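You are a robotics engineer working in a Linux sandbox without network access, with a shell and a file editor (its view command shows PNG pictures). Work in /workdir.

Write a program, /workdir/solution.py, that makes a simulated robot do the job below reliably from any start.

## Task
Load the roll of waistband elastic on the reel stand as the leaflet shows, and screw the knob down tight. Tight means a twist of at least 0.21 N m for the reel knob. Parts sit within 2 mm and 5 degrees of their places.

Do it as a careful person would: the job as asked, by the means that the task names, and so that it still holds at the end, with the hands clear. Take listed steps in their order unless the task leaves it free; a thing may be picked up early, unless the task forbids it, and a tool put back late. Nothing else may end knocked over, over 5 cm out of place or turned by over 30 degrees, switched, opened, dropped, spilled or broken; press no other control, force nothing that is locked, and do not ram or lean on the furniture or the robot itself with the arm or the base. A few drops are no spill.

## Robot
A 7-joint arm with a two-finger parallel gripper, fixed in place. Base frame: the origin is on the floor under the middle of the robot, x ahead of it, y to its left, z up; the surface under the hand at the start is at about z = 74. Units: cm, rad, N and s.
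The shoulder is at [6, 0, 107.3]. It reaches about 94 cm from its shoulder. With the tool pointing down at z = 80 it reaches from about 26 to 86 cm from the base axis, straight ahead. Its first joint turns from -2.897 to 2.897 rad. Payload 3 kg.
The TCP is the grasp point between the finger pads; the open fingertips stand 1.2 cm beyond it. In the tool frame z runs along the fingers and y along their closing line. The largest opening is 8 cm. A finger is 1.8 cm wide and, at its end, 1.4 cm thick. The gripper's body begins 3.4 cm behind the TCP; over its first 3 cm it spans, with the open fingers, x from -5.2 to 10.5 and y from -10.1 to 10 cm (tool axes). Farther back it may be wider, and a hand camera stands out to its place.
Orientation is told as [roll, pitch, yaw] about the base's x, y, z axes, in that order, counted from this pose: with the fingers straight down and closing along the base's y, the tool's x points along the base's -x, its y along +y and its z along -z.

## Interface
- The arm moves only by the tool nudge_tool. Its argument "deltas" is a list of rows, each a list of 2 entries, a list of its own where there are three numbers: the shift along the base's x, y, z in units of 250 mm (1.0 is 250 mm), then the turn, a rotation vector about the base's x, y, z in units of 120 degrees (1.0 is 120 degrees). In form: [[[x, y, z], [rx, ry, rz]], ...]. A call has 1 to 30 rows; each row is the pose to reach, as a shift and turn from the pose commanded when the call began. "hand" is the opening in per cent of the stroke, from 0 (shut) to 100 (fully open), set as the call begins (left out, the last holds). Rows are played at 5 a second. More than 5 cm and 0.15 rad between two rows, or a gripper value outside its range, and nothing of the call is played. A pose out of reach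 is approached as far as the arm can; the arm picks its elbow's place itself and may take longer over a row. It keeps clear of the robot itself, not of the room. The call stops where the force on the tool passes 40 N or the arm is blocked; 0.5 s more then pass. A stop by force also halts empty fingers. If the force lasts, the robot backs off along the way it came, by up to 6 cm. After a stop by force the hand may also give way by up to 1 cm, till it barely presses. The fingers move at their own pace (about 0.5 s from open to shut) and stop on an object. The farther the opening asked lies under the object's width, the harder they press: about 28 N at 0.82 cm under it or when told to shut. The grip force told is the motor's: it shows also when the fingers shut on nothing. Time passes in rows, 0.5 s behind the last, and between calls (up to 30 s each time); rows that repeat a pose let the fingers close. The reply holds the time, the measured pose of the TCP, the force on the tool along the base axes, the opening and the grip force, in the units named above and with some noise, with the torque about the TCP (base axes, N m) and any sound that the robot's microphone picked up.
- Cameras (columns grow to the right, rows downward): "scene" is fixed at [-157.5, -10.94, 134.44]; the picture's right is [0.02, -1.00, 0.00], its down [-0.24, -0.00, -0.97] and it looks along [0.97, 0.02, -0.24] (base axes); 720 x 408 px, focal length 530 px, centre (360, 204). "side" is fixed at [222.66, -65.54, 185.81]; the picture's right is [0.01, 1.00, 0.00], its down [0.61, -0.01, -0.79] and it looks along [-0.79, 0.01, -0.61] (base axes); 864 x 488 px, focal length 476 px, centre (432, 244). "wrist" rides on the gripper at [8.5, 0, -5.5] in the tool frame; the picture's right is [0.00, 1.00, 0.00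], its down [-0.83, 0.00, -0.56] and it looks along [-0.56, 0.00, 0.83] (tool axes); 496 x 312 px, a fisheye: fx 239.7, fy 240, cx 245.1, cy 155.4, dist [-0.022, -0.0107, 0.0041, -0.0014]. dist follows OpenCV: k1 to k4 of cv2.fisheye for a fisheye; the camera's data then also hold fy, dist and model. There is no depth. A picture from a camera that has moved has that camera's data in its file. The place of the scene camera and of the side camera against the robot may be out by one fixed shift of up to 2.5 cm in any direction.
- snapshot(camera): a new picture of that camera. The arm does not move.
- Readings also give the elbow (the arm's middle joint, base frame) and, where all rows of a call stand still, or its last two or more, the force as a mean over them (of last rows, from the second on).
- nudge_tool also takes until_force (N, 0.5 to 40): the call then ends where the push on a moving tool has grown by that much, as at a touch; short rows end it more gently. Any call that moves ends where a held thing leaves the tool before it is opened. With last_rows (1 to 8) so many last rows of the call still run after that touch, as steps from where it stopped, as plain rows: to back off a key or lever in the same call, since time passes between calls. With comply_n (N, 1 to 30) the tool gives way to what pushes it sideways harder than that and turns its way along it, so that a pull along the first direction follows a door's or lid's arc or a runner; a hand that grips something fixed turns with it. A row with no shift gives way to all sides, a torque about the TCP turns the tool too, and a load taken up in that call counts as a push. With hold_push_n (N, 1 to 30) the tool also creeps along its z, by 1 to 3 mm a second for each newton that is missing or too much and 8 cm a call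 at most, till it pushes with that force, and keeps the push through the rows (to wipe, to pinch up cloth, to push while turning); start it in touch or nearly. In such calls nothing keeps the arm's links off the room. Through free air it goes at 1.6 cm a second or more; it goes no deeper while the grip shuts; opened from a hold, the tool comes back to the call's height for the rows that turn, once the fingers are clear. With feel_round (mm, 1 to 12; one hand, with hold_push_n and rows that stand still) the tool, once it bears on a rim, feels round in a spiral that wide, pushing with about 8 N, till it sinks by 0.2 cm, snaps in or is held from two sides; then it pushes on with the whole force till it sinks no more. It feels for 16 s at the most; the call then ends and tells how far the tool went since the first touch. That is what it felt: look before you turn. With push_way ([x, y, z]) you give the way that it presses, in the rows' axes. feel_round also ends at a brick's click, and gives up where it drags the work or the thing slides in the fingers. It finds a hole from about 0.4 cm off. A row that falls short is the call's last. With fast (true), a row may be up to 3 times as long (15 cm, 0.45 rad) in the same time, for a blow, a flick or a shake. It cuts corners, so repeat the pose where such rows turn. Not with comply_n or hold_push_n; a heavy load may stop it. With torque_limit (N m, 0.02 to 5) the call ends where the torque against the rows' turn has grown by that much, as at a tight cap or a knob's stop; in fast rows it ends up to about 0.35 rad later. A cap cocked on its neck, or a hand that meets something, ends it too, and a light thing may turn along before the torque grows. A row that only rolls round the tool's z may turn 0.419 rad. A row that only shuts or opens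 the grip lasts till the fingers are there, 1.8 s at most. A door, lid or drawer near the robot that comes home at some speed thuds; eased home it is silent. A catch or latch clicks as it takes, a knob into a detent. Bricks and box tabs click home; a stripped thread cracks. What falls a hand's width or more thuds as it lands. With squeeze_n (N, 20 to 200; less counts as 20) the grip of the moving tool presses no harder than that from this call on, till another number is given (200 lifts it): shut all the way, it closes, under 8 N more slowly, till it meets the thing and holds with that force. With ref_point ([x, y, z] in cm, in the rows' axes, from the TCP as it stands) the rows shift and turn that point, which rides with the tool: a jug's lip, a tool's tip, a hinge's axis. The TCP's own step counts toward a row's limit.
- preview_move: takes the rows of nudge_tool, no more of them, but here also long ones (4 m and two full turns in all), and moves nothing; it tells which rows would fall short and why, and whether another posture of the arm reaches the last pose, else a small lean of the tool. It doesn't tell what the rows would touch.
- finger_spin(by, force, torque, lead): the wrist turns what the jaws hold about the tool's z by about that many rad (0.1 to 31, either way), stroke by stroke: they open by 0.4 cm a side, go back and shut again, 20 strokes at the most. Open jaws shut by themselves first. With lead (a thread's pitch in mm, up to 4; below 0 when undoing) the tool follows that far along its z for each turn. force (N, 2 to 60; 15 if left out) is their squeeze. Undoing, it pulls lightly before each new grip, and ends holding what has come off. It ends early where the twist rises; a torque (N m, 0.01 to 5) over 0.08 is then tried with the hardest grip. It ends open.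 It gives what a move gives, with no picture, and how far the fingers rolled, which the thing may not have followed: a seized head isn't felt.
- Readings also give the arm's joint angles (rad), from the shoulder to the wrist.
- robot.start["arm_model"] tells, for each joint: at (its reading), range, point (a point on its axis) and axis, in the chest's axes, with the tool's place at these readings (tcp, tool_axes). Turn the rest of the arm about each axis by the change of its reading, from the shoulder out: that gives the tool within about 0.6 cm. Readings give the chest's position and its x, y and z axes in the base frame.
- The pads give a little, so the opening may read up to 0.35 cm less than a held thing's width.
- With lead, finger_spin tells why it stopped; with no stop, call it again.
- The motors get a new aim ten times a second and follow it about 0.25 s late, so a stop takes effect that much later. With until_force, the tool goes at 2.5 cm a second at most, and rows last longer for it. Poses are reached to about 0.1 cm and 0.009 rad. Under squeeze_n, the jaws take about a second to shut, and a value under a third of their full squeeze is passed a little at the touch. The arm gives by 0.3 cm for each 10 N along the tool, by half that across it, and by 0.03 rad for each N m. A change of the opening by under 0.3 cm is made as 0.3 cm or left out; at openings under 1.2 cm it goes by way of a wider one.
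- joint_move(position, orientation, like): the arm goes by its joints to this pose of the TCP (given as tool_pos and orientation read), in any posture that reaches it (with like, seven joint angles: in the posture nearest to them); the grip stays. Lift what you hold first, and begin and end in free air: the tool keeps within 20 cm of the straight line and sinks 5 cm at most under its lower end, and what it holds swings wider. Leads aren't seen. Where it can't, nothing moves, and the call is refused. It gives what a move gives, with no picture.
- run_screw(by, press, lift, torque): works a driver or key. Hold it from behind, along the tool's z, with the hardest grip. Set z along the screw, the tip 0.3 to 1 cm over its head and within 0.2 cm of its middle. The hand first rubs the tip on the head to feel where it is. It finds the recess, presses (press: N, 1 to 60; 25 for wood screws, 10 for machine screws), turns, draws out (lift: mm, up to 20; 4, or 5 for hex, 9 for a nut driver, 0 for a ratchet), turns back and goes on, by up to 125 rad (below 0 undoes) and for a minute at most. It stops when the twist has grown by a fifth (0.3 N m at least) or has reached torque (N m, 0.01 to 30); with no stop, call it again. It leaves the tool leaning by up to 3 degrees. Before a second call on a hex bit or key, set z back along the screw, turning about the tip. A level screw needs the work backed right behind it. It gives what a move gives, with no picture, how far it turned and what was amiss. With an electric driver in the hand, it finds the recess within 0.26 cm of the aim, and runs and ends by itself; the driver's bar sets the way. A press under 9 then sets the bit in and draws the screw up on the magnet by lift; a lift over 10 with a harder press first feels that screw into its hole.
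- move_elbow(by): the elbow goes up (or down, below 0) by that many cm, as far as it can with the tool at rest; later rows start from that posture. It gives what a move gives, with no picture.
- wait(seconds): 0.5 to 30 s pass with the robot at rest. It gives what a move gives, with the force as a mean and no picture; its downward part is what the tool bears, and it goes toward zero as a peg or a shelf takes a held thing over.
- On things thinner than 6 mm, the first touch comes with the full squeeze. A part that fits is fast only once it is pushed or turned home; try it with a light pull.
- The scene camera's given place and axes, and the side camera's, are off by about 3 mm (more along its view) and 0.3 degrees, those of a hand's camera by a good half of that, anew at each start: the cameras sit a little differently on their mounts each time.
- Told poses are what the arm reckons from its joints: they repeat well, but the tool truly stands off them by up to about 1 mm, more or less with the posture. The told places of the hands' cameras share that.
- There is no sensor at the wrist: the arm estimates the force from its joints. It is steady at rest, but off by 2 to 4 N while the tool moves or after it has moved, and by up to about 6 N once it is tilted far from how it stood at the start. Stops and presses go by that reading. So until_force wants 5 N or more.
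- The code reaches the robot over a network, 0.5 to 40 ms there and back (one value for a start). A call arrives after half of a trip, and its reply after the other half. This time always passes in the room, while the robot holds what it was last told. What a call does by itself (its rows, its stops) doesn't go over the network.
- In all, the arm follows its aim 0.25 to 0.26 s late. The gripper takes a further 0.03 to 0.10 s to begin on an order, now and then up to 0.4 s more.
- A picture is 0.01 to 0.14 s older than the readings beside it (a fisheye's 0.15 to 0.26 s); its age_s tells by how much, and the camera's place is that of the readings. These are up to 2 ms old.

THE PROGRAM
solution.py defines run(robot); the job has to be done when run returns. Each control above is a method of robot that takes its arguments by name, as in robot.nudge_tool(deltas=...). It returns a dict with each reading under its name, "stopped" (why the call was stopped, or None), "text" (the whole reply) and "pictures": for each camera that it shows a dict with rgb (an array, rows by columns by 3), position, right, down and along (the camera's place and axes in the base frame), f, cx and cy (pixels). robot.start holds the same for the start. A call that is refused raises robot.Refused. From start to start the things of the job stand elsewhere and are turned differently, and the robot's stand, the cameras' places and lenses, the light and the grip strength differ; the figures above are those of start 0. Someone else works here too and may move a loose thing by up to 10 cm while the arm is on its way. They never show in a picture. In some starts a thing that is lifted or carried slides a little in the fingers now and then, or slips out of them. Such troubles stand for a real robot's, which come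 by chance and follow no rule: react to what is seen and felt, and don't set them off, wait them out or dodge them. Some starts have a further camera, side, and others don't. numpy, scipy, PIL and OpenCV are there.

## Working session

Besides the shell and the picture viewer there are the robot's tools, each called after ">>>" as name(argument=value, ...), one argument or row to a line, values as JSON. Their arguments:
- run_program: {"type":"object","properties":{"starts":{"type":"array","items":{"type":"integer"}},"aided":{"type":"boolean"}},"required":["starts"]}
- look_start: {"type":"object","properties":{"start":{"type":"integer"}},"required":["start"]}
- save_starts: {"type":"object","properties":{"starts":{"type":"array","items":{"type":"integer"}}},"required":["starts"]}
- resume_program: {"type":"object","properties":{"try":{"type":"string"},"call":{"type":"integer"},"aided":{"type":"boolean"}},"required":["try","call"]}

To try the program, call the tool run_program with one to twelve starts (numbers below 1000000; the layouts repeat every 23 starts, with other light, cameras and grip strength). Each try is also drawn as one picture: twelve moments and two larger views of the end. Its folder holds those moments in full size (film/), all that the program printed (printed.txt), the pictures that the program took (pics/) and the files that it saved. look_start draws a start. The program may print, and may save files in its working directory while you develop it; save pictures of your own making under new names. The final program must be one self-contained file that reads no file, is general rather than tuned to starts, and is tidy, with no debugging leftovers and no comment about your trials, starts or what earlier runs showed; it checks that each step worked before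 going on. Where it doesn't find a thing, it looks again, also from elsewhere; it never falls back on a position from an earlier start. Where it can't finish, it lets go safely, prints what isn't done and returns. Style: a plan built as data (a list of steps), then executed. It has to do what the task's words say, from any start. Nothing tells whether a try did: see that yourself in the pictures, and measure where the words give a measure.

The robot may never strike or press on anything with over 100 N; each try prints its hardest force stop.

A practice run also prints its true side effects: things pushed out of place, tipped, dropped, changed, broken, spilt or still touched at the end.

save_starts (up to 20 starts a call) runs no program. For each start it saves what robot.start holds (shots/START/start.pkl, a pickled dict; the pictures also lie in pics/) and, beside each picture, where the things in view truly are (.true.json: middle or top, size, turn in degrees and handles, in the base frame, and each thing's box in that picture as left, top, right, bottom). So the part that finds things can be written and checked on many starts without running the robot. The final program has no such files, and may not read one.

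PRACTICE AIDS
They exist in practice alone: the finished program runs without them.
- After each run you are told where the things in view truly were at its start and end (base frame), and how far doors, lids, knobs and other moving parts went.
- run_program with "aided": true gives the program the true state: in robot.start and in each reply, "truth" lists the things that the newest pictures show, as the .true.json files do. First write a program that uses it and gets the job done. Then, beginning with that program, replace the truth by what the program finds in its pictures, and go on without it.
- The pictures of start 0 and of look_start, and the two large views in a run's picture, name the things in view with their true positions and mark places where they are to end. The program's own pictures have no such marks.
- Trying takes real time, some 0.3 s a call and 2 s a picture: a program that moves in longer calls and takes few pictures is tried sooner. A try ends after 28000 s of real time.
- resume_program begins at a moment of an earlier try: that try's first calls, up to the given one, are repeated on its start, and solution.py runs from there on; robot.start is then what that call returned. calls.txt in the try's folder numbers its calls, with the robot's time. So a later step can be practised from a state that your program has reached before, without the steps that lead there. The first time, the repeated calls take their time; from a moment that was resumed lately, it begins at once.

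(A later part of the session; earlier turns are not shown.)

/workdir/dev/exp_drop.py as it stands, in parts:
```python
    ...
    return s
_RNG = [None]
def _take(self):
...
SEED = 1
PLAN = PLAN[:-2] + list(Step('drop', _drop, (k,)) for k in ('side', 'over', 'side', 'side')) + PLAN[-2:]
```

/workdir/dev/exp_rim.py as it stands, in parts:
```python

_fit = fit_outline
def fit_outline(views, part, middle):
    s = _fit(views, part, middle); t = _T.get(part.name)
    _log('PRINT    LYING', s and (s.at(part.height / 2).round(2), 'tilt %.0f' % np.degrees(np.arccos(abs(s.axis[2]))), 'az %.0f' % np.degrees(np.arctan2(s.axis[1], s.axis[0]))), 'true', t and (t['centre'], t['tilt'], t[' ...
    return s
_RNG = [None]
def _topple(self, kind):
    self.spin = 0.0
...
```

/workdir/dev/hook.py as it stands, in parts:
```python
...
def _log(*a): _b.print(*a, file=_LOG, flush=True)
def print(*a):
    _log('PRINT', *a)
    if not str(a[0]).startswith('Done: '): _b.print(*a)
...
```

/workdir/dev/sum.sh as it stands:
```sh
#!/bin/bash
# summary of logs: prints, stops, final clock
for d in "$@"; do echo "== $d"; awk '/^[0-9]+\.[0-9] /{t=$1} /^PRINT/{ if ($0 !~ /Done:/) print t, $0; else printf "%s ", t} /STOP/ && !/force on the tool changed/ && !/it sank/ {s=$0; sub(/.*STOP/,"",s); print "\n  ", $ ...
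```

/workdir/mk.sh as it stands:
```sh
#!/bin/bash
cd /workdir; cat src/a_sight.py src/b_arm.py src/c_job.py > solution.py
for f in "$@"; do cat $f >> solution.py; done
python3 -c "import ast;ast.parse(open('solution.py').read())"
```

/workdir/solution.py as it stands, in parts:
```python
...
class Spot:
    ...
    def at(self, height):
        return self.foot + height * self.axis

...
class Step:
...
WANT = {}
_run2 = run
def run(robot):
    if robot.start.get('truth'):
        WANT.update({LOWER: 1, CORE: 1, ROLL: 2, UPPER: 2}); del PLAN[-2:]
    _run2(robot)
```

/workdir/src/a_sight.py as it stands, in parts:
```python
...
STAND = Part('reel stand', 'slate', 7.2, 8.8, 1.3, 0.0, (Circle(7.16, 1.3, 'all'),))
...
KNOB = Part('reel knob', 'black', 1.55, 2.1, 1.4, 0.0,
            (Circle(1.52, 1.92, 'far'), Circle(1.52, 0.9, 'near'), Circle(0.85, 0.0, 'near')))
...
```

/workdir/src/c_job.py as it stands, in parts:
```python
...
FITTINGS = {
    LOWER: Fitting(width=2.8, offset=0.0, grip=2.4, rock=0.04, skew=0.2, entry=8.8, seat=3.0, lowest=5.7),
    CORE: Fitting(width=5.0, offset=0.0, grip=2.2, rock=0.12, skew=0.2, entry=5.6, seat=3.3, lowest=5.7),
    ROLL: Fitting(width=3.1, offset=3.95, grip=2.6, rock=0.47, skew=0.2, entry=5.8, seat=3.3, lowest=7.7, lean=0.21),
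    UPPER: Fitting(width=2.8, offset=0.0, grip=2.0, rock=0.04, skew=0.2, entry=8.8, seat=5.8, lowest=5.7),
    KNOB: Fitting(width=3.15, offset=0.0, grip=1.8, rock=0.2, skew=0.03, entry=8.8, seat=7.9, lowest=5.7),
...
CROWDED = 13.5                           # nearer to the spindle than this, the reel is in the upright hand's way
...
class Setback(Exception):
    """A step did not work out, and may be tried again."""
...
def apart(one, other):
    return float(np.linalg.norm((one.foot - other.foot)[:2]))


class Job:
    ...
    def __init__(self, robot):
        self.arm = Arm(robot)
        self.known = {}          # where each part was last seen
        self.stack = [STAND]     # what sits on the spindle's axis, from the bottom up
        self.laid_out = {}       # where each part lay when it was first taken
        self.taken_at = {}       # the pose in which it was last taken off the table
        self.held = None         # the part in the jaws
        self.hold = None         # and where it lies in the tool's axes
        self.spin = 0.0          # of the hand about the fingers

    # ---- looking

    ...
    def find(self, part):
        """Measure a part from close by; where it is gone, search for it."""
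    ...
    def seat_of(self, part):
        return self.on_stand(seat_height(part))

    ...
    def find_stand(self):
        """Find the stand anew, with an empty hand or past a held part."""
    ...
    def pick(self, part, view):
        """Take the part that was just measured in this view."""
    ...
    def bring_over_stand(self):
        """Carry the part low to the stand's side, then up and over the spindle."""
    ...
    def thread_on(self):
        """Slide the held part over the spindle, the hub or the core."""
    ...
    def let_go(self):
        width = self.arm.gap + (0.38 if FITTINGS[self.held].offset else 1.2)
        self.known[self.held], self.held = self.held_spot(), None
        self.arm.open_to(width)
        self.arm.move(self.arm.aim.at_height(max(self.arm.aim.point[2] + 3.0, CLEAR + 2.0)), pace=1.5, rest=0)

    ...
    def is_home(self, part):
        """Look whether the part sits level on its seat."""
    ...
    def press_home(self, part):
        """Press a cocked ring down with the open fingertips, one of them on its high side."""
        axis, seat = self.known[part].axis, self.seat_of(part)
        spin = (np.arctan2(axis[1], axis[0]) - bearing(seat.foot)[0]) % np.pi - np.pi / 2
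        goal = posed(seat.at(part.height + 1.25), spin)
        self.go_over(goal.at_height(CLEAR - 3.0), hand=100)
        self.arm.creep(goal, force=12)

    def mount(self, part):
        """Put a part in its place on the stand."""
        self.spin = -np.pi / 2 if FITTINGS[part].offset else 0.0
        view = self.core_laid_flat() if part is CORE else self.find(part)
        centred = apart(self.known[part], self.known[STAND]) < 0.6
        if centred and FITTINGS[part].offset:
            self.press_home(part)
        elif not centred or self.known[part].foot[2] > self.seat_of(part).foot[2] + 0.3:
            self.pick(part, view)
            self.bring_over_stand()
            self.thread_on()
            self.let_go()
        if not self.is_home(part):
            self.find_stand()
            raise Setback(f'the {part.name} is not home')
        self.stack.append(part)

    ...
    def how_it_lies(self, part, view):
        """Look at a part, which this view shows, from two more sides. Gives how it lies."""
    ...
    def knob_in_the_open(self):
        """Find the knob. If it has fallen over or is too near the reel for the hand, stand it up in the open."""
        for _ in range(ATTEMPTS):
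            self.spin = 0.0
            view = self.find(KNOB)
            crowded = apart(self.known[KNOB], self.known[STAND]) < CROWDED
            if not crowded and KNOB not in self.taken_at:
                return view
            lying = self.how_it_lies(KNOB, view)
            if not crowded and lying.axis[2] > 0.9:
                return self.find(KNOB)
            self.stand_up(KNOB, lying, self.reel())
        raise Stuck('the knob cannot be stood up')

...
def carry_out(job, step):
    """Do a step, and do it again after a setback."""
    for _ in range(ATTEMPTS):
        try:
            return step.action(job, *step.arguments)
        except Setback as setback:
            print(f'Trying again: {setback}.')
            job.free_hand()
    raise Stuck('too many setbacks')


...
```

```bash
cd /workdir && sed -n 300,328p runs/057_start9/log.txt | cut -c1-200; echo; grep -h "LYING" runs/03[3-9]*/log.txt runs/04*/log.txt runs/05[0-4]*/log.txt 2>/dev/null | grep -E "\], [0-9], " | cut -c1-140 | awk '{print}' | sed 's/.*tilt/tilt/' | sort | uniq | head -50; echo; grep -h -B12 "go_over<press_home" runs/0[0-4]*/log.txt | grep "fit elastic roll measure_guess" | grep -E "q (0.[7-9]|1.0)" | cut -c1-110 | head -20; dev/sum.sh runs/057_start12 | grep -B1 -A1 "no longer" | cut -c1-200
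```

```text
   fit reel knob measure_guess 1 [49.31 56.48 74.4 ] tilt [0. 0.] q 0.00 moved [0. 0. 0.] err [  8.61 -11.62  -0.4 ]
   fit reel knob measure_guess 1 [49.85 55.75 74.31] tilt [ 0.1  -0.02] q 0.14 moved [ 0.34 -0.08 -0.09] err [  9.15 -12.35  -0.49]
   fit reel knob measure_guess 1 [50.05 55.42 74.4 ] tilt [0. 0.] q 0.00 moved [0. 0. 0.] err [  9.35 -12.68  -0.4 ]
   fit reel knob measure_guess 1 [50.73 55.41 74.4 ] tilt [0. 0.] q 0.00 moved [0. 0. 0.] err [ 10.03 -12.69  -0.4 ]
   fit reel knob measure_guess 1 [51.29 55.8  74.4 ] tilt [0. 0.] q 0.00 moved [0. 0. 0.] err [ 10.59 -12.3   -0.4 ]
   fit reel knob measure_guess 1 [51.51 56.45 74.4 ] tilt [0. 0.] q 0.00 moved [0. 0. 0.] err [ 10.81 -11.65  -0.4 ]
   fit reel knob measure_guess 1 [50.63 57.02 74.27] tilt [ 0.05 -0.12] q 0.26 moved [-0.68 -0.07 -0.13] err [  9.93 -11.08  -0.53]
   fit reel knob measure_guess 1 [50.57 57.18 74.44] tilt [ 0.02 -0.1 ] q 0.26 moved [-0.2  -0.32  0.04] err [  9.87 -10.92  -0.36]
   fit reel knob measure_guess 1 [50.05 57.02 74.24] tilt [-0.02  0.01] q 0.35 moved [-0.03 -0.5  -0.16] err [  9.35 -11.08  -0.56]
119.7 travel<pick<mount 7 {'hand': 56.25} [50.32, 69.15, 81.79] [0.215, 0.005, -0.571] F [1.0, -0.1, 1.3] Mz -0.13 gap 4.51  
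snap 29 look<look<confirm
   fit elastic roll confirm 1 [53.   73.29 74.85] tilt [ 0.21 -0.27] q 0.98 moved [ 0.01  0.01 -0.01] err [-0.1  -0.02  0.05]
   fit elastic roll confirm 2 [52.99 73.28 74.86] tilt [ 0.19 -0.32] q 0.99 moved [ 0.01  0.01 -0.01] err [-0.1  -0.02  0.06]
123.2 creep<pick<mount 14 {'until_force': 7} [50.86, 69.98, 77.39] [0.215, 0.005, -0.571] F [0.2, -0.9, 0.9] Mz -0.09 gap 4.51  
snap 30 look<look<confirm
   fit elastic roll confirm 1 [53.04 73.27 74.8 ] tilt [ 0.07 -0.2 ] q 0.94 moved [ 0.05 -0.01 -0.05] err [-0.06 -0.03  0.  ]
   fit elastic roll confirm 3 [53.03 73.28 74.81] tilt [ 0.04 -0.2 ] q 0.98 moved [ 0.04 -0.   -0.04] err [-0.07 -0.03  0.01]
124.7 shut<pick<mount 3 {'hand': 0} [50.85, 69.97, 77.39] [0.213, 0.003, -0.571] F [0.2, -0.2, 0.5] Mz -0.12 gap 3.24  
128.6 _carry2<bring_over_stand<mount 17 {'hand': 0} [32.2, 62.39, 86.93] [0.213, 0.005, -0.513] F [-0.4, -0.7, 0.5] Mz 0.01 gap 3.08  
      TRUE elastic roll [34.3, 66.0, 86.0] tilt 8 yaw -1.0 [83.7, 88.2] in hand [-0.06  3.89  1.79]
129.5 _carry2<bring_over_stand<mount 2 {'hand': 46.0} [27.31, 60.09, 86.95] [0.215, -0.003, -0.4] F [1.0, -0.2, 2.9] Mz -0.08 gap 3.67  
      TRUE lower flange [24.0, 61.3, 78.4] tilt 3 yaw 47.0 [76.7, 80.0] 
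      TRUE reel core [24.0, 61.4, 78.6] tilt 3 yaw 4.0 [77.2, 80.0] 
      TRUE elastic roll [34.1, 65.8, 77.3] tilt 14 yaw -1.0 [74.3, 80.4] in hand [-4.    5.66 11.13]
      TRUE reel knob [48.0, 67.1, 76.1] tilt 47 yaw 117.0 [73.9, 78.4] 
130.4 _carry2<bring_over_stand<mount 2 {} [27.22, 60.08, 86.91] [0.211, -0.002, -0.399] F [-0.5, -0.7, 2.3] Mz -0.08 gap 3.67  
      TRUE reel knob [47.4, 66.5, 76.1] tilt 47 yaw 150.0 [73.9, 78.4] 
131.7 _carry2<bring_over_stand<mount 3 {'hand': 0} [27.22, 60.08, 86.91] [0.211, -0.002, -0.399] F [-0.7, -0.7, 2.2] Mz -0.09 gap 0.0  
PRINT dropped elastic roll row 17 of 22 hand-stand 5.5 true [34.1, 65.8, 77.3] 14 from stand 11.2 gap 0.0

tilt 0', 'az -134') true ([62.5, -11.9, 75.8], 0, 72.0)
tilt 0', 'az -36') true ([44.7, 63.1, 75.8], 0, -123.0)
tilt 0', 'az 170') true ([43.7, 63.6, 75.8], 0, 75.0)
tilt 0', 'az 20') true ([67.8, -2.4, 75.8], 0, -114.0)
tilt 0', 'az 38') true ([1.3, 66.0, 75.8], 0, -100.0)
tilt 0', 'az 38') true ([59.1, -43.2, 75.8], 0, 21.0)
tilt 1', 'az -107') true ([4.0, 66.7, 75.8], 0, 116.0)
tilt 1', 'az -125') true ([1.4, 66.0, 75.8], 0, -101.0)
tilt 1', 'az -133') true ([44.0, 63.7, 75.8], 0, -168.0)
tilt 1', 'az -135') true ([61.1, -0.6, 75.8], 0, 21.0)
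tilt 1', 'az -150') true ([69.1, -7.9, 75.8], 0, -156.0)
tilt 1', 'az -166') true ([63.0, -9.6, 75.8], 0, 6.0)
tilt 1', 'az -176') true ([60.3, -50.4, 75.8], 0, 151.0)
tilt 1', 'az -177') true ([57.1, -46.4, 75.8], 0, -177.0)
tilt 1', 'az -38') true ([43.3, 63.7, 75.8], 0, 57.0)
tilt 1', 'az -46') true ([69.1, -7.9, 75.8], 0, -156.0)
tilt 1', 'az -81') true ([62.6, -10.9, 75.8], 0, 57.0)
tilt 1', 'az 105') true ([1.2, 65.8, 75.8], 0, -64.0)
tilt 1', 'az 112') true ([60.5, -44.8, 75.8], 0, -108.0)
tilt 1', 'az 114') true ([53.8, -36.1, 75.8], 0, -17.0)
tilt 1', 'az 114') true ([55.1, -48.7, 75.8], 0, 75.0)
tilt 1', 'az 178') true ([63.8, -32.2, 81.1], 0, -62.0)
tilt 1', 'az 179') true ([60.3, -39.3, 81.1], 0, 4.0)
tilt 1', 'az 24') true ([0.5, 65.7, 75.8], 0, -68.0)
tilt 1', 'az 5') true ([28.2, 57.3, 81.1], 0, -36.0)
tilt 1', 'az 68') true ([58.6, -42.8, 75.8], 0, -138.0)
tilt 1', 'az 96') true ([1.6, 65.9, 75.8], 0, 40.0)
tilt 2', 'az -1') true ([67.8, -2.2, 75.8], 0, 89.0)
tilt 2', 'az -109') true ([60.5, -5.8, 75.8], 0, 56.0)
tilt 2', 'az -120') true ([58.4, -47.6, 75.8], 0, 97.0)
tilt 2', 'az -125') true ([59.4, -44.9, 75.8], 0, -7.0)
tilt 2', 'az -173') true ([55.7, -47.9, 75.8], 0, -177.0)
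tilt 2', 'az -20') true ([-0.7, 65.6, 75.8], 0, -13.0)
tilt 2', 'az -35') true ([23.6, 71.3, 81.1], 0, 74.0)
tilt 2', 'az -37') true ([19.1, 61.5, 81.1], 0, -1.0)
tilt 2', 'az -56') true ([42.9, 64.0, 75.8], 0, -94.0)
tilt 2', 'az -77') true ([3.0, 71.1, 75.8], 0, 1.0)
tilt 2', 'az -82') true ([64.6, -46.3, 75.8], 0, 60.0)
tilt 2', 'az 11') true ([-1.0, 65.4, 75.8], 0, 36.0)
tilt 2', 'az 11') true ([67.9, 0.6, 75.8], 0, 117.0)
tilt 2', 'az 5') true ([-0.8, 65.9, 75.8], 0, 95.0)
tilt 2', 'az 94') true ([52.6, -48.9, 75.8], 0, -67.0)
tilt 3', 'az -100') true ([60.5, -2.9, 75.8], 0, -87.0)
tilt 3', 'az -100') true ([65.9, -47.6, 75.8], 0, 30.0)
tilt 3', 'az -102') true ([58.8, -45.9, 75.8], 0, 22.0)
tilt 3', 'az -124') true ([67.0, -11.5, 75.8], 0, 91.0)
tilt 3', 'az -126') true ([63.3, -9.5, 75.8], 0, -125.0)
tilt 3', 'az -128') true ([60.4, -5.3, 75.8], 0, -171.0)
tilt 3', 'az -76') true ([60.4, -29.3, 81.1], 0, 49.0)
tilt 3', 'az -77') true ([60.4, -29.2, 81.1], 0, 101.0)

45.0 PRINT Trying again: the lower flange is not in the jaws.
74.2 80.4 PRINT Trying again: the reel core is no longer where it was.
103.9 PRINT dropped reel core row 11 of 17 hand-stand 8.3 true [56.5, -36.9, 75.2] 0 from stand 10.3 gap 0.0
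```

```bash
cd /workdir && grep -h "LYING" runs/03[3-9]*/log.txt runs/04*/log.txt runs/05[0-4]*/log.txt 2>/dev/null | grep -E "\], [0-9], " | sed "s/.*'tilt \([0-9]*\)'.*/\1/" | sort -n | uniq -c | tr '\n' ';'; echo; grep -c press_home runs/*/log.txt | grep -v ":0"; python3 - <<'EOF'
p='src/c_job.py'; s=open(p).read()
old=s[s.index("        centred = apart("):s.index("        self.stack.append(part)")]
new='''        spot = self.known[part]
        centred = apart(spot, self.known[STAND]) < 0.6 and spot.axis[2] > np.cos(0.28)
        if centred and FITTINGS[part].offset:
            self.press_home(part)
        elif not centred or spot.foot[2] > self.seat_of(part).foot[2] + 0.3:
            self.pick(part, view)
            self.bring_over_stand()
            self.thread_on()
            self.let_go()
        if not self.is_home(part):
            with suppress(Stuck):      # the part may hide it
                self.find_stand()
            raise Setback(f'the {part.name} is not home')
'''
s=s.replace(old,new)
s=s.replace('''        self.spin = 0.0          # of the hand about the fingers
''','''        self.spin = 0.0          # of the hand about the fingers
        self.troubled = False    # whether anything went wrong that may have knocked the knob over
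''')
s=s.replace("if not crowded and KNOB not in self.taken_at:","if not crowded and not self.troubled and KNOB not in self.taken_at:")
s=s.replace('''            print(f'Trying again: {setback}.')
''','''            print(f'Trying again: {setback}.')
            job.troubled = True
''')
open(p,'w').write(s)
EOF
sed -n '/def mount/,/def centre_roll/p' src/c_job.py; awk '/no longer where/{print NR}' runs/057_start12/log.txt | while read n; do sed -n "$((n-14)),$((n))p" runs/057_start12/log.txt | cut -c1-170; done
```

```text
      6 0;     21 1;     15 2;      9 3;      3 4;      1 69;
runs/057_start1/log.txt:3
    def mount(self, part):
        """Put a part in its place on the stand."""
        self.spin = -np.pi / 2 if FITTINGS[part].offset else 0.0
        view = self.core_laid_flat() if part is CORE else self.find(part)
        spot = self.known[part]
        centred = apart(spot, self.known[STAND]) < 0.6 and spot.axis[2] > np.cos(0.28)
        if centred and FITTINGS[part].offset:
            self.press_home(part)
        elif not centred or spot.foot[2] > self.seat_of(part).foot[2] + 0.3:
            self.pick(part, view)
            self.bring_over_stand()
            self.thread_on()
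            self.let_go()
        if not self.is_home(part):
            with suppress(Stuck):      # the part may hide it
                self.find_stand()
            raise Setback(f'the {part.name} is not home')
        self.stack.append(part)

    def centre_roll(self):
   fit reel knob measure_guess 1 [ 55.98 -53.02  74.57] tilt [-0.06  0.09] q 0.31 moved [-0.06  0.07  0.17] err [-0.72  0.28 -0.23]
   fit reel knob measure_guess 1 [ 55.88 -53.42  74.61] tilt [-0.02 -0.08] q 0.37 moved [0.06 0.32 0.21] err [-0.82 -0.12 -0.19]
   fit reel knob measure_guess 1 [ 55.6  -54.46  74.41] tilt [-0.04  0.01] q 0.13 moved [-0.42 -0.07  0.01] err [-1.1  -1.16 -0.39]
   fit reel knob measure_guess 1 [ 56.79 -54.99  74.34] tilt [ 0.16 -0.14] q 0.28 moved [ 0.22 -0.19 -0.06] err [ 0.09 -1.69 -0.46]
   fit reel knob measure_guess 1 [ 57.46 -55.21  74.27] tilt [-0.03 -0.05] q 0.21 moved [ 0.21 -0.4  -0.13] err [ 0.76 -1.91 -0.53]
   fit reel knob measure_guess 1 [ 56.8  -53.54  74.71] tilt [0.08 0.04] q 0.96 moved [-1.01  0.88  0.31] err [ 0.1  -0.24 -0.09]
   fit reel knob measure_guess 1 [ 56.79 -53.54  74.71] tilt [0.08 0.03] q 0.96 moved [-1.23  0.24  0.31] err [ 0.1  -0.24 -0.09]
   fit reel knob measure_guess 1 [ 56.95 -53.22  74.6 ] tilt [-0.07  0.02] q 0.41 moved [-0.87 -0.09  0.2 ] err [ 0.25  0.09 -0.2 ]
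   fit reel knob measure_guess 1 [ 57.14 -52.91  74.36] tilt [ 0.1  -0.04] q 0.24 moved [-0.14 -0.2  -0.04] err [ 0.44  0.39 -0.44]
   fit reel knob measure_guess 1 [ 56.41 -52.97  74.79] tilt [-0.06 -0.01] q 0.49 moved [-0.19 -0.26  0.39] err [-0.29  0.33 -0.01]
80.4 travel<pick<mount 5 {'hand': 80.0} [53.15, -43.21, 81.5] [0.018, -0.012, -0.743] F [0.1, 0.2, -0.1] Mz 0.04 gap 6.4  
      TRUE reel core [56.5, -47.1, 76.0] tilt 0 yaw 84.0 [74.8, 77.3] 
snap 18 look<look<confirm
   fit reel core confirm 1 [ 53.31 -43.25  74.86] tilt [-1.2  -0.12] q 0.14 moved [ 0.05 -0.04  0.01] err [-3.22  3.85  0.06]
PRINT Trying again: the reel core is no longer where it was.
```

```bash
cd /workdir && python3 - <<'EOF'
p='src/c_job.py'; s=open(p).read()
s=s.replace('''        self.troubled = False    # whether anything went wrong that may have knocked the knob over
''','')
s=s.replace('''            job.troubled = True
''','')
old=s[s.index("            self.spin = 0.0\n            view = self.find(KNOB)"):s.index("            lying = self.how_it_lies(KNOB, view)")]
new='''            self.spin, last = 0.0, self.known.get(KNOB)
            view = self.find(KNOB)
            untouched = last and apart(last, self.known[KNOB]) < 1.5 and KNOB not in self.taken_at
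            crowded = apart(self.known[KNOB], self.known[STAND]) < CROWDED
            if untouched and not crowded:
                return view
'''
s=s.replace(old,new)
open(p,'w').write(s)
EOF
sed -n '/def knob_in_the_open/,/def start_knob/p' src/c_job.py; cat runs/054_start3021/printed.txt; awk '{printf "%s:%.1f%s ", $1, $2-p, substr($4,1,1); p=$2}' runs/054_start3021/calls.txt | fold -w 220; ./mk.sh dev/hook.py
```

```text
    def knob_in_the_open(self):
        """Find the knob. If it has fallen over or is too near the reel for the hand, stand it up in the open."""
        for _ in range(ATTEMPTS):
            self.spin, last = 0.0, self.known.get(KNOB)
            view = self.find(KNOB)
            untouched = last and apart(last, self.known[KNOB]) < 1.5 and KNOB not in self.taken_at
            crowded = apart(self.known[KNOB], self.known[STAND]) < CROWDED
            if untouched and not crowded:
                return view
            lying = self.how_it_lies(KNOB, view)
            if not crowded and lying.axis[2] > 0.9:
                return self.find(KNOB)
            self.stand_up(KNOB, lying, self.reel())
        raise Stuck('the knob cannot be stood up')

    def start_knob(self):
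Done: bring the hand forward.
Done: find the parts.
Done: check the hand camera.
Done: measure the stand.
Done: put the lower flange on the spindle.
Done: put the core over its hub.
Done: put the roll over the core.
Done: centre the roll.
Done: put the upper flange on.
The knob takes a twist of 0.39 N m.
Done: screw the knob down tight.
Done: take the hand clear and check the reel.
1:0.1p 2:1.5n 3:1.1n 4:0.0s 5:7.1n 6:0.0s 7:2.0n 8:0.0s 9:3.5n 10:0.1s 11:5.7n 12:0.0s 13:4.0n 14:0.0s 15:2.8n 16:0.0s 17:1.7n 18:0.0s 19:3.4n 20:0.0s 21:1.7n 22:4.7n 23:0.0s 24:1.3n 25:0.0s 26:5.8n 27:0.0s 28:1.2n 29:1.
9n 30:1.1n 31:0.0s 32:2.4n 33:0.0s 34:3.4n 35:0.0s 36:3.4n 37:0.0s 38:1.6n 39:4.1n 40:0.0s 41:1.6n 42:0.0s 43:3.3n 44:0.0s 45:1.0n 46:1.7n 47:1.1n 48:0.0s 49:5.0n 50:0.0s 51:9.8n 52:0.0s 53:3.5n 54:0.0s 55:1.5n 56:4.9n 5
7:0.0s 58:1.7n 59:0.0s 60:1.8n 61:0.0s 62:1.3n 63:1.5n 64:1.5n 65:0.0s 66:4.4n 67:0.1s 68:2.6n 69:0.0s 70:1.6n 71:0.0s 72:3.5n 73:0.0s 74:1.5n 75:4.5n 76:0.0s 77:1.3n 78:0.0s 79:1.2n 80:0.0s 81:3.6n 82:0.1s 83:1.0n 84:1.
5n 85:1.1n 86:0.0s 87:3.0n 88:0.0s 89:3.2n 90:0.0s 91:3.4n 92:0.0s 93:1.6n 94:5.1n 95:0.0s 96:1.3n 97:0.0s 98:3.3n 99:2.8n 100:16.9f 101:0.7n 102:0.0s 103:1.1n 104:61.2f 105:0.7n 106:0.0s 107:1.1n 108:74.7f 109:0.7n 110:
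0.0s 111:1.7n 112:0.9n 113:0.9n 114:0.9n 115:0.9n 116:0.9n 117:0.9n 118:0.9n 119:0.9n 120:0.9n 121:0.9n 122:0.9n 123:0.9n 124:1.3n 125:0.9n 126:0.9n 127:0.9n 128:0.9n 129:0.9n 130:0.9n 131:0.9n 132:0.9n 133:1.0n 134:0.8n
 135:1.0n 136:0.9n 137:0.9n 138:0.9n 139:0.9n 140:0.9n 141:0.9n 142:0.9n 143:0.9n 144:0.9n 145:0.9n 146:0.9n 147:0.9n 148:0.9n 149:0.9n 150:0.9n 151:0.9n 152:0.9n 153:0.9n 154:0.9n 155:0.9n 156:0.9n 157:0.9n 158:0.9n 159
:0.9n 160:0.9n 161:0.9n 162:0.9n 163:0.9n 164:1.0n 165:0.0s 166:1.0n 167:10.8f 168:0.7n 169:0.0s 170:3.2n 171:0.9n 172:0.9n 173:1.0n 174:0.8n 175:1.0n 176:0.9n 177:0.9n 178:0.9n 179:0.9n 180:0.9n 181:0.9n 182:0.9n 183:1.
3n 184:0.9n 185:0.9n 186:0.9n 187:0.9n 188:0.9n 189:0.9n 190:0.9n 191:0.9n 192:0.9n 193:0.9n 194:0.9n 195:0.9n 196:0.9n 197:0.9n 198:0.9n 199:0.9n 200:0.9n 201:0.9n 202:0.9n 203:0.9n 204:0.9n 205:1.0n 206:0.8n 207:0.1s 2
08:1.4n 209:1.7n 210:0.0s 211:2.4n 
```

>>> run_program(
  starts=[3021],
  aided=true,
)

```text
start 3021: the program ran to its end; ended at 384 s after 175 calls; force stops 0; side effects: none; picture: runs/058_start3021/film.png
truly, at the start (base frame, cm): reel stand middle [62.8, -34.9, 78.4], turned -82.0 degrees; lower flange middle [54.5, -14.5, 76.1], turned -90.0 degrees; reel core middle [53.3, -51.4, 76.0], turned -92.0 degrees; elastic roll middle [64.0, -62.5, 76.0], turned -162.0 degrees; upper flange middle [70.5, -14.5, 75.8], turned -90.0 degrees; reel knob middle [53.0, -59.4, 75.8], turned -92.0 degrees; flange board middle [62.5, -14.5, 74.4], turned -90.0 degrees
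truly, at the end (base frame, cm): reel stand middle [62.8, -34.9, 78.4], turned -82.0 degrees; lower flange middle [62.8, -34.9, 78.3], turned -107.0 degrees; reel core middle [62.8, -34.9, 78.5], turned -78.0 degrees; elastic roll middle [62.8, -35.0, 78.5], turned -145.0 degrees; upper flange middle [62.8, -34.9, 80.8], turned -109.0 degrees; reel knob middle [62.8, -34.9, 82.9], turned -105.0 degrees; flange board middle [62.5, -14.5, 74.4], turned -90.0 degrees; elastic board middle [60.7, -55.2, 74.4], turned -92.0 degrees; leaflet middle [89.5, -34.5, 87.3], turned -90.0 degrees
The knob takes a twist of 0.33 N m.
```

```bash
cd /workdir && ./mk.sh && md5sum solution.py && awk 'length>120{print FILENAME": "FNR": "length}' solution.py; python3 -m pyflakes solution.py 2>&1 | head; diff final_v1.py solution.py | grep -c '^[<>]'; diff final_v1.py solution.py | grep '^>' | cut -c3- | head -260
```

```text
91339f2558bef291eb7e793c0d540a90  solution.py
python3.13: No module named pyflakes
252
OUTLINES = {                                              # radius and height of the corners of what may fall over
    CORE: ((2.47, 0.03), (2.47, 2.47)),
    KNOB: ((0.85, 0.0), (1.55, 0.9), (1.55, 1.9), (0.6, 2.08)),
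}
    def spread(self, point):
        """How far each pixel lies from a point, in cm at that point's depth, and the pixels to a cm there."""
        rows, columns = np.indices(self.clear.shape)
        centre, scale = self.project(point), self.focal[0] / np.linalg.norm(self.origin - point)
        return np.hypot(columns - centre[0], rows - centre[1]) / scale, scale

def leaning(view, part, guess, prop, tilt):
    """Where a disc that shows at the guess would be, had it one edge on the table and leant on the prop."""
    ray = guess.at(part.face) - view.origin
    height = TABLE + 0.4 + part.radius * np.sin(tilt) + part.face * np.cos(tilt)
    face = view.origin + ray * (height - view.origin[2]) / ray[2]
    axis = np.cos(tilt) * UP + np.sin(tilt) * unit((face - prop.foot) * [1, 1, 0])
    return Spot(face - part.face * axis, axis)


def corner_points(part, spot):
    """Points on the corners of a part's outline."""
    return np.vstack([spot.at(height) + radius * spot.spokes(24) for radius, height in OUTLINES[part]])
    """The pixels on the sharp edges of the dark thing about a point. Specks are left out."""
    distance, scale = view.spread(middle)
    return edges * (boxes[:, 2:4].max(axis=1) > scale)[labels]

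def colour_patch(view, part, middle):
    """The pixels of the largest patch of the part's colour about a point."""
    patches = view.clear * ((view.colours[part.colour] > 0.99) & (view.spread(middle)[0] < 3 * part.radius))
    _, labels, boxes, _ = cv2.connectedComponentsWithStats(patches)
    return patches * (boxes[:, 4] == boxes[1:, 4].max(initial=0))[labels]

def bore_cost(views, spot):
    """Less than nothing where the black bore shows in the knob's foot as it should, more where it does not."""
    cost = 0.0
    for view in views:
        if unit(spot.foot - view.origin) @ spot.axis > 0.5:
            bore_and_rim = view.project(np.vstack([spot.foot, spot.foot + 0.65 * spot.spokes(8)]))
            shades = view.sample(view.light, bore_and_rim[None])[0]
            cost += 0.3 * (ramp(shades[0] / np.median(shades[1:]), 0.55, 0.85) - 0.5)
    return cost


def fit_outline(views, part, middle):
    """How a part lies about a point, whichever way up, by its outline in two or more views. None if unseen."""
    outlines = {}
        pixels = np.argwhere(dark_edges(view, middle) if part is KNOB else colour_patch(view, part, middle))[:, ::-1]
        if len(pixels) > 60:
            ends = pixels[(pixels @ fan).argmax(axis=0)]
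            outlines[view] = np.sum(ends * fan.T, axis=1) + 0.4, view.shows(ends + 2 * fan.T)
        return Spot(middle + x[:3] - part.face * axis, axis)
        points = corner_points(part, placed(x, axis))
                               for view, (reach, shown) in outlines.items()] + [x[:3], 8 * x[3:]])
        spot = placed(fit.x, axis)
        fits.append((fit.cost / len(fit.fun) + (bore_cost(outlines, spot) if part is KNOB else 0.0), spot))
def held_as(part, pose, lying):
    """How a part would lie in the tool's axes. Either end of the core may be its top: the one sooner tipped up."""
    hold = pose.to_tool(lying)
    if part is CORE and hold.axis @ [0.22, 0.0, -0.98] < 0:
        return Spot(hold.at(part.height), -hold.axis)
    return hold


        """Places where a part may lie by its colour: on the table, or on the stand and what is on it, or against it."""
        dropped = part in self.taken_at and part not in self.stack
        if dropped:
        if dropped and part.radius > 5:
            for (score, guess), tilt in product(candidates(view, part, TABLE + 2.5), (0.25, 0.45, 0.65)):
                if apart(guess, self.known[STAND]) < STAND.radius + part.radius:
                    yield score, leaning(view, part, guess, self.known[STAND], tilt)
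        """The likeliest place of a part in a view, or None. A fallen core shows by colour alone, with no quality."""
            elif part is CORE and part in self.taken_at and score > 0.5:
                found.append(guess)
        """What lies about a part: the stack and the loose parts, the near ones also as this view shows them."""
        for other, last in self.known.items():
            if other is not part and other not in self.stack:
                near = apart(last, self.known[part]) < other.radius + 18.0
                found += [(other, spot) for spot in (last, near and self.sight(view, other)) if spot]
        view = self.core_laid_flat() if part is CORE else self.find(part)
        spot = self.known[part]
        centred = apart(spot, self.known[STAND]) < 0.6 and spot.axis[2] > np.cos(0.28)
        elif not centred or spot.foot[2] > self.seat_of(part).foot[2] + 0.3:
            with suppress(Stuck):      # the part may hide it
                self.find_stand()
    # ---- what has fallen over
    def how_it_lies(self, part, view):
        """Look at a part, which this view shows, from two more sides. Gives how it lies."""
        views, over, middle = [view], self.arm.aim.point, self.known[part].at(part.face)
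        if apart(self.known[part], self.known[STAND]) > UPPER.radius + 2.5 * (part is CORE):
            for view, other in product(views, self.reel()):
                view.hide_part(*other)
        lying = fit_outline(views, part, middle)
            raise Setback(f'it does not show how the {part.name} lies')
    def plan_righting(self, part, lying, obstacles):
        """The grasp in reach that has room and lets the hand turn a part furthest toward upright."""
        opening, floor = FITTINGS[part].opening, corner_points(part, lying)[:, 2].min()
        if floor > self.seat_of(ROLL).foot[2]:
            obstacles = obstacles[:1]
        cants = np.radians(np.arange(-24, 25, 8)) if part is CORE else [0.0]      # about its axis, to spare a finger
        for spin, tip, cant in product(np.radians(np.arange(-100, 101, 5)), np.radians(np.arange(-25, 41, 5)), cants):
                pose = posed(lying.at(part.face), spin, lean, tip)
                axis = held_as(part, pose, lying).axis
                if part is CORE and abs(axis[1]) > 0.15:
                    break
                pose = Pose(pose.point, turn(cant * lying.axis) @ pose.axes)
                    cost = tilt_left + 3 * abs(axis[1]) + lean + abs(cant) + 0.2 * abs(tip) + 0.05 * abs(spin)
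                    options.append((cost + 4 * crowding(pose, opening, obstacles), pose))
            raise Stuck(f'the {part.name} is out of reach')
        """How far the held part and the fingers reach below the TCP in this pose."""
        return -(np.vstack([corner_points(self.held, self.hold), finger_points(self.arm.gap)]) @ pose.axes[2]).min()
    def plan_standing(self, obstacles):
        """The handiest pose that stands the held part up on a board, where parts lay or midway between them."""
        if self.held is CORE:
            places += self.laid_out.values()
                effort = len(path(self.arm.aim, pose, 1.0, False)) + 2 * max(21.0 - room, 0.0)
                options.append((effort + 100 * crowding(pose, self.arm.gap + 1.8, obstacles), pose))
            raise Stuck(f'there is no room to stand the {self.held.name} up')
    def has_room(self, pose, obstacles):
        """Whether the hand and the held part keep off the obstacles and the boards in this pose."""
        corners = corner_points(self.held, pose.to_base(self.hold))
        return (pose.in_reach() and pose.point[2] - self.under_tcp(pose) > BOARD + 0.5
                and not crowding(pose, self.arm.gap, obstacles)
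                and all(clearance(corners, *other) > 0 for other in obstacles))

    def low_way(self, goal, obstacles):
        """The lowest way to over the goal that has room."""
            if all(self.has_room(pose, obstacles) for pose in path(*way, 1.0, False)):
    def stand_up(self, part, lying, obstacles):
        """Take a part as it lies, turn it toward upright, and set it down in the open."""
        grasp = self.plan_righting(part, lying, obstacles)
        self.travel(drawn_in(self.arm.aim), drawn_in(before), hand=FITTINGS[part].opening / 8 * 100)
            raise Setback(f'the fingers met something on the way to the {part.name}')
        self.held, self.hold = part, held_as(part, grasp, lying)
        self.taken_at.setdefault(part, grasp)
        goal = self.plan_standing(obstacles)
        self.carry(*self.low_way(goal, obstacles))
    def core_laid_flat(self):
        """Find the core. If it stands on its rim or leans on something, lay it flat in the open."""
        for _ in range(ATTEMPTS):
            view = self.find(CORE)
            if self.known[CORE].quality or apart(self.known[CORE], self.known[STAND]) < CORE.radius:
                return view
            obstacles = self.obstacles(CORE, view)
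            self.stand_up(CORE, self.how_it_lies(CORE, view), obstacles)
        raise Stuck('the core cannot be laid flat')

    # ---- the knob

    def knob_height(self):
        """Look at the knob on the stud: how far it is over its seat, or None if it is not there."""
        view = self.look()
        if not self.track_stand(view):
            return None
        spot = max((measure([view], KNOB_CROWN, self.on_stand(seat_height(KNOB) + over), 0.3, (0.05, 0.5, 0.003))
                    for over in (0.0, 0.35, 0.7)), key=lambda spot: spot.quality)
        return spot.foot[2] - self.seat_of(KNOB).foot[2] if spot.quality > 0.5 else None

            self.spin, last = 0.0, self.known.get(KNOB)
            untouched = last and apart(last, self.known[KNOB]) < 1.5 and KNOB not in self.taken_at
            if untouched and not crowded:
            lying = self.how_it_lies(KNOB, view)
            self.stand_up(KNOB, lying, self.reel())
```

```bash
cd /workdir && cp solution.py final_v2.py && python3 - <<'EOF'
s=open('dev/exp_drop.py').read()
i=s.index('_RNG = [None]'); j=s.index('PLAN = PLAN[:-2]')
head='''
_fit = fit_outline
def fit_outline(views, part, middle):
    s = _fit(views, part, middle); t = _T.get(part.name)
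    _log('PRINT    LYING', s and (s.at(part.height / 2).round(2), 'tilt %.0f' % np.degrees(np.arccos(s.axis[2]))), 'true', t and (t['centre'], t['tilt']))
    return s
'''
tail='''_run2 = run
def run(robot):
    if robot.start.get('truth'):
        PLAN[-2:-2] = [Step('drop', _drop, (k,)) for k in ('side', 'over')]
    _run2(robot)
'''
open('dev/exp_drop2.py','w').write(head+s[i:j]+tail)
EOF
./mk.sh dev/hook.py dev/exp_drop2.py
```

```text
(no output)
```

>>> run_program(
  starts=[5,16],
  aided=true,
)

```text
start 5: the program ran to its end; ended at 711 s after 367 calls; force stops 0; side effects: none; picture: runs/059_start5/film.png
truly, at the start (base frame, cm): reel stand middle [63.7, -24.6, 78.4], turned -84.0 degrees; lower flange middle [50.4, -2.8, 76.1], turned -72.0 degrees; reel core middle [53.5, -41.0, 76.0], turned -90.0 degrees; elastic roll middle [69.5, -46.6, 76.0], turned -68.0 degrees; upper flange middle [70.5, -4.5, 75.8], turned -90.0 degrees; reel knob middle [53.5, -49.0, 75.8], turned -90.0 degrees; elastic board middle [61.0, -44.5, 74.4], turned -90.0 degrees
truly, at the end (base frame, cm): reel stand middle [63.7, -24.6, 78.4], turned -85.0 degrees; lower flange middle [63.7, -24.6, 78.3], turned -93.0 degrees; reel core middle [63.7, -24.7, 78.5], turned -71.0 degrees; elastic roll middle [63.7, -24.7, 78.5], turned -58.0 degrees; upper flange middle [63.7, -24.6, 80.8], turned -107.0 degrees; reel knob middle [63.7, -24.6, 82.9], turned -54.0 degrees; flange board middle [62.5, -4.5, 74.4], turned -90.0 degrees; elastic board middle [61.0, -44.5, 74.4], turned -90.0 degrees; leaflet middle [89.5, -24.5, 87.3], turned -90.0 degrees
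The knob takes a twist of 0.34 N m.

start 16: the program ran to its end; ended at 830 s after 466 calls; force stops 0; side effects: none; picture: runs/059_start16/film.png
truly, at the start (base frame, cm): reel stand middle [63.9, -20.2, 78.4], turned 168.0 degrees; lower flange middle [50.8, 8.6, 76.1], turned -70.0 degrees; reel core middle [54.6, -36.8, 76.0], turned 0.0 degrees; elastic roll middle [69.1, -47.4, 76.0], turned 51.0 degrees; upper flange middle [71.0, -1.5, 75.8], turned 93.0 degrees; reel knob middle [53.5, -44.0, 75.8], turned -90.0 degrees; flange board middle [62.5, 0.5, 74.4], turned -90.0 degrees
truly, at the end (base frame, cm): reel stand middle [63.9, -20.2, 78.4], turned 168.0 degrees; lower flange middle [63.8, -20.2, 78.3], turned -100.0 degrees; reel core middle [63.8, -20.2, 78.5], turned 16.0 degrees; elastic roll middle [63.8, -20.2, 78.5], turned 68.0 degrees; upper flange middle [63.8, -20.2, 80.8], turned 73.0 degrees; reel knob middle [63.9, -20.2, 82.9], turned 44.0 degrees; flange board middle [62.5, 0.5, 74.4], turned -90.0 degrees; elastic board middle [61.0, -39.5, 74.4], turned -90.0 degrees; leaflet middle [89.5, -19.5, 87.3], turned -90.0 degrees
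The knob takes a twist of 0.39 N m.
```

```bash
cd /workdir && ./mk.sh && md5sum solution.py final_v2.py; dev/sum.sh runs/059_start* | cut -c1-200
```

```text
91339f2558bef291eb7e793c0d540a90  solution.py
91339f2558bef291eb7e793c0d540a90  final_v2.py
== runs/059_start16
2.2 3.3 23.1 27.8 56.5 81.0 110.2 114.7 137.0 151.8 PRINT taken; true [53.5, -44.0, 75.9] 0
160.5 PRINT dropped side true [58.3, -37.9, 76.4] 90 from stand 18.6
160.5 178.4 PRINT    LYING (array([ 58.27, -37.77,  76.34]), 'tilt 91') true ([58.3, -37.9, 76.4], 90)
228.3 PRINT    LYING (array([ 61.97, -41.48,  75.82]), 'tilt 2') true ([62.0, -41.6, 75.8], 0)
242.5 PRINT taken; true [62.0, -41.5, 75.9] 0
252.4 PRINT dropped over true [63.5, -16.8, 81.1] 0 from stand 3.4
252.4 274.4 PRINT    LYING (array([ 63.46, -16.75,  81.14]), 'tilt 1') true ([63.5, -16.8, 81.1], 0)
318.4 PRINT    LYING (array([60.82,  3.65, 75.8 ]), 'tilt 1') true ([60.9, 3.6, 75.8], 0)

   517.2 screw<fasten<carry_out STOP  the twist at the wrist rose to the torque asked for {'fingers rolled'

   582.7 screw<fasten<carry_out STOP  the twist at the wrist rose to the torque asked for {'fingers rolled'

   649.0 screw<fasten<carry_out STOP  the twist at the wrist rose to the torque asked for {'fingers rolled'

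   715.4 screw<fasten<carry_out STOP  the twist at the wrist rose to the torque asked for {'fingers rolled'

   781.7 screw<fasten<carry_out STOP  the twist at the wrist rose to the torque asked for {'fingers rolled'
824.3 PRINT The knob takes a twist of 0.39 N m.
824.3 829.9 
== runs/059_start5
2.6 3.7 26.4 30.7 58.0 83.8 121.7 126.2 148.7 161.2 PRINT taken; true [53.5, -49.0, 75.9] 0
168.4 PRINT dropped side true [64.5, -47.9, 75.8] 180 from stand 23.4
168.4 187.8 PRINT    LYING (array([ 64.47, -47.68,  75.76]), 'tilt 178') true ([64.5, -47.9, 75.8], 180)
236.5 PRINT    LYING (array([ 63.85, -45.43,  75.79]), 'tilt 1') true ([63.9, -45.6, 75.8], 0)
251.5 PRINT taken; true [63.9, -45.6, 75.9] 0
260.1 PRINT dropped over true [60.0, -23.8, 81.1] 0 from stand 3.7
260.1 286.4 PRINT    LYING (array([ 59.93, -23.58,  81.09]), 'tilt 4') true ([60.0, -23.8, 81.1], 0)
332.0 PRINT    LYING (array([60.3 , -3.71, 75.79]), 'tilt 2') true ([60.4, -3.9, 75.8], 0)

   529.0 screw<fasten<carry_out STOP  the twist at the wrist rose to the torque asked for {'fingers rolled'

   593.3 screw<fasten<carry_out STOP  the twist at the wrist rose to the torque asked for {'fingers rolled'

   659.6 screw<fasten<carry_out STOP  the twist at the wrist rose to the torque asked for {'fingers rolled'
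705.4 PRINT The knob takes a twist of 0.34 N m.
705.4 711.2 
```

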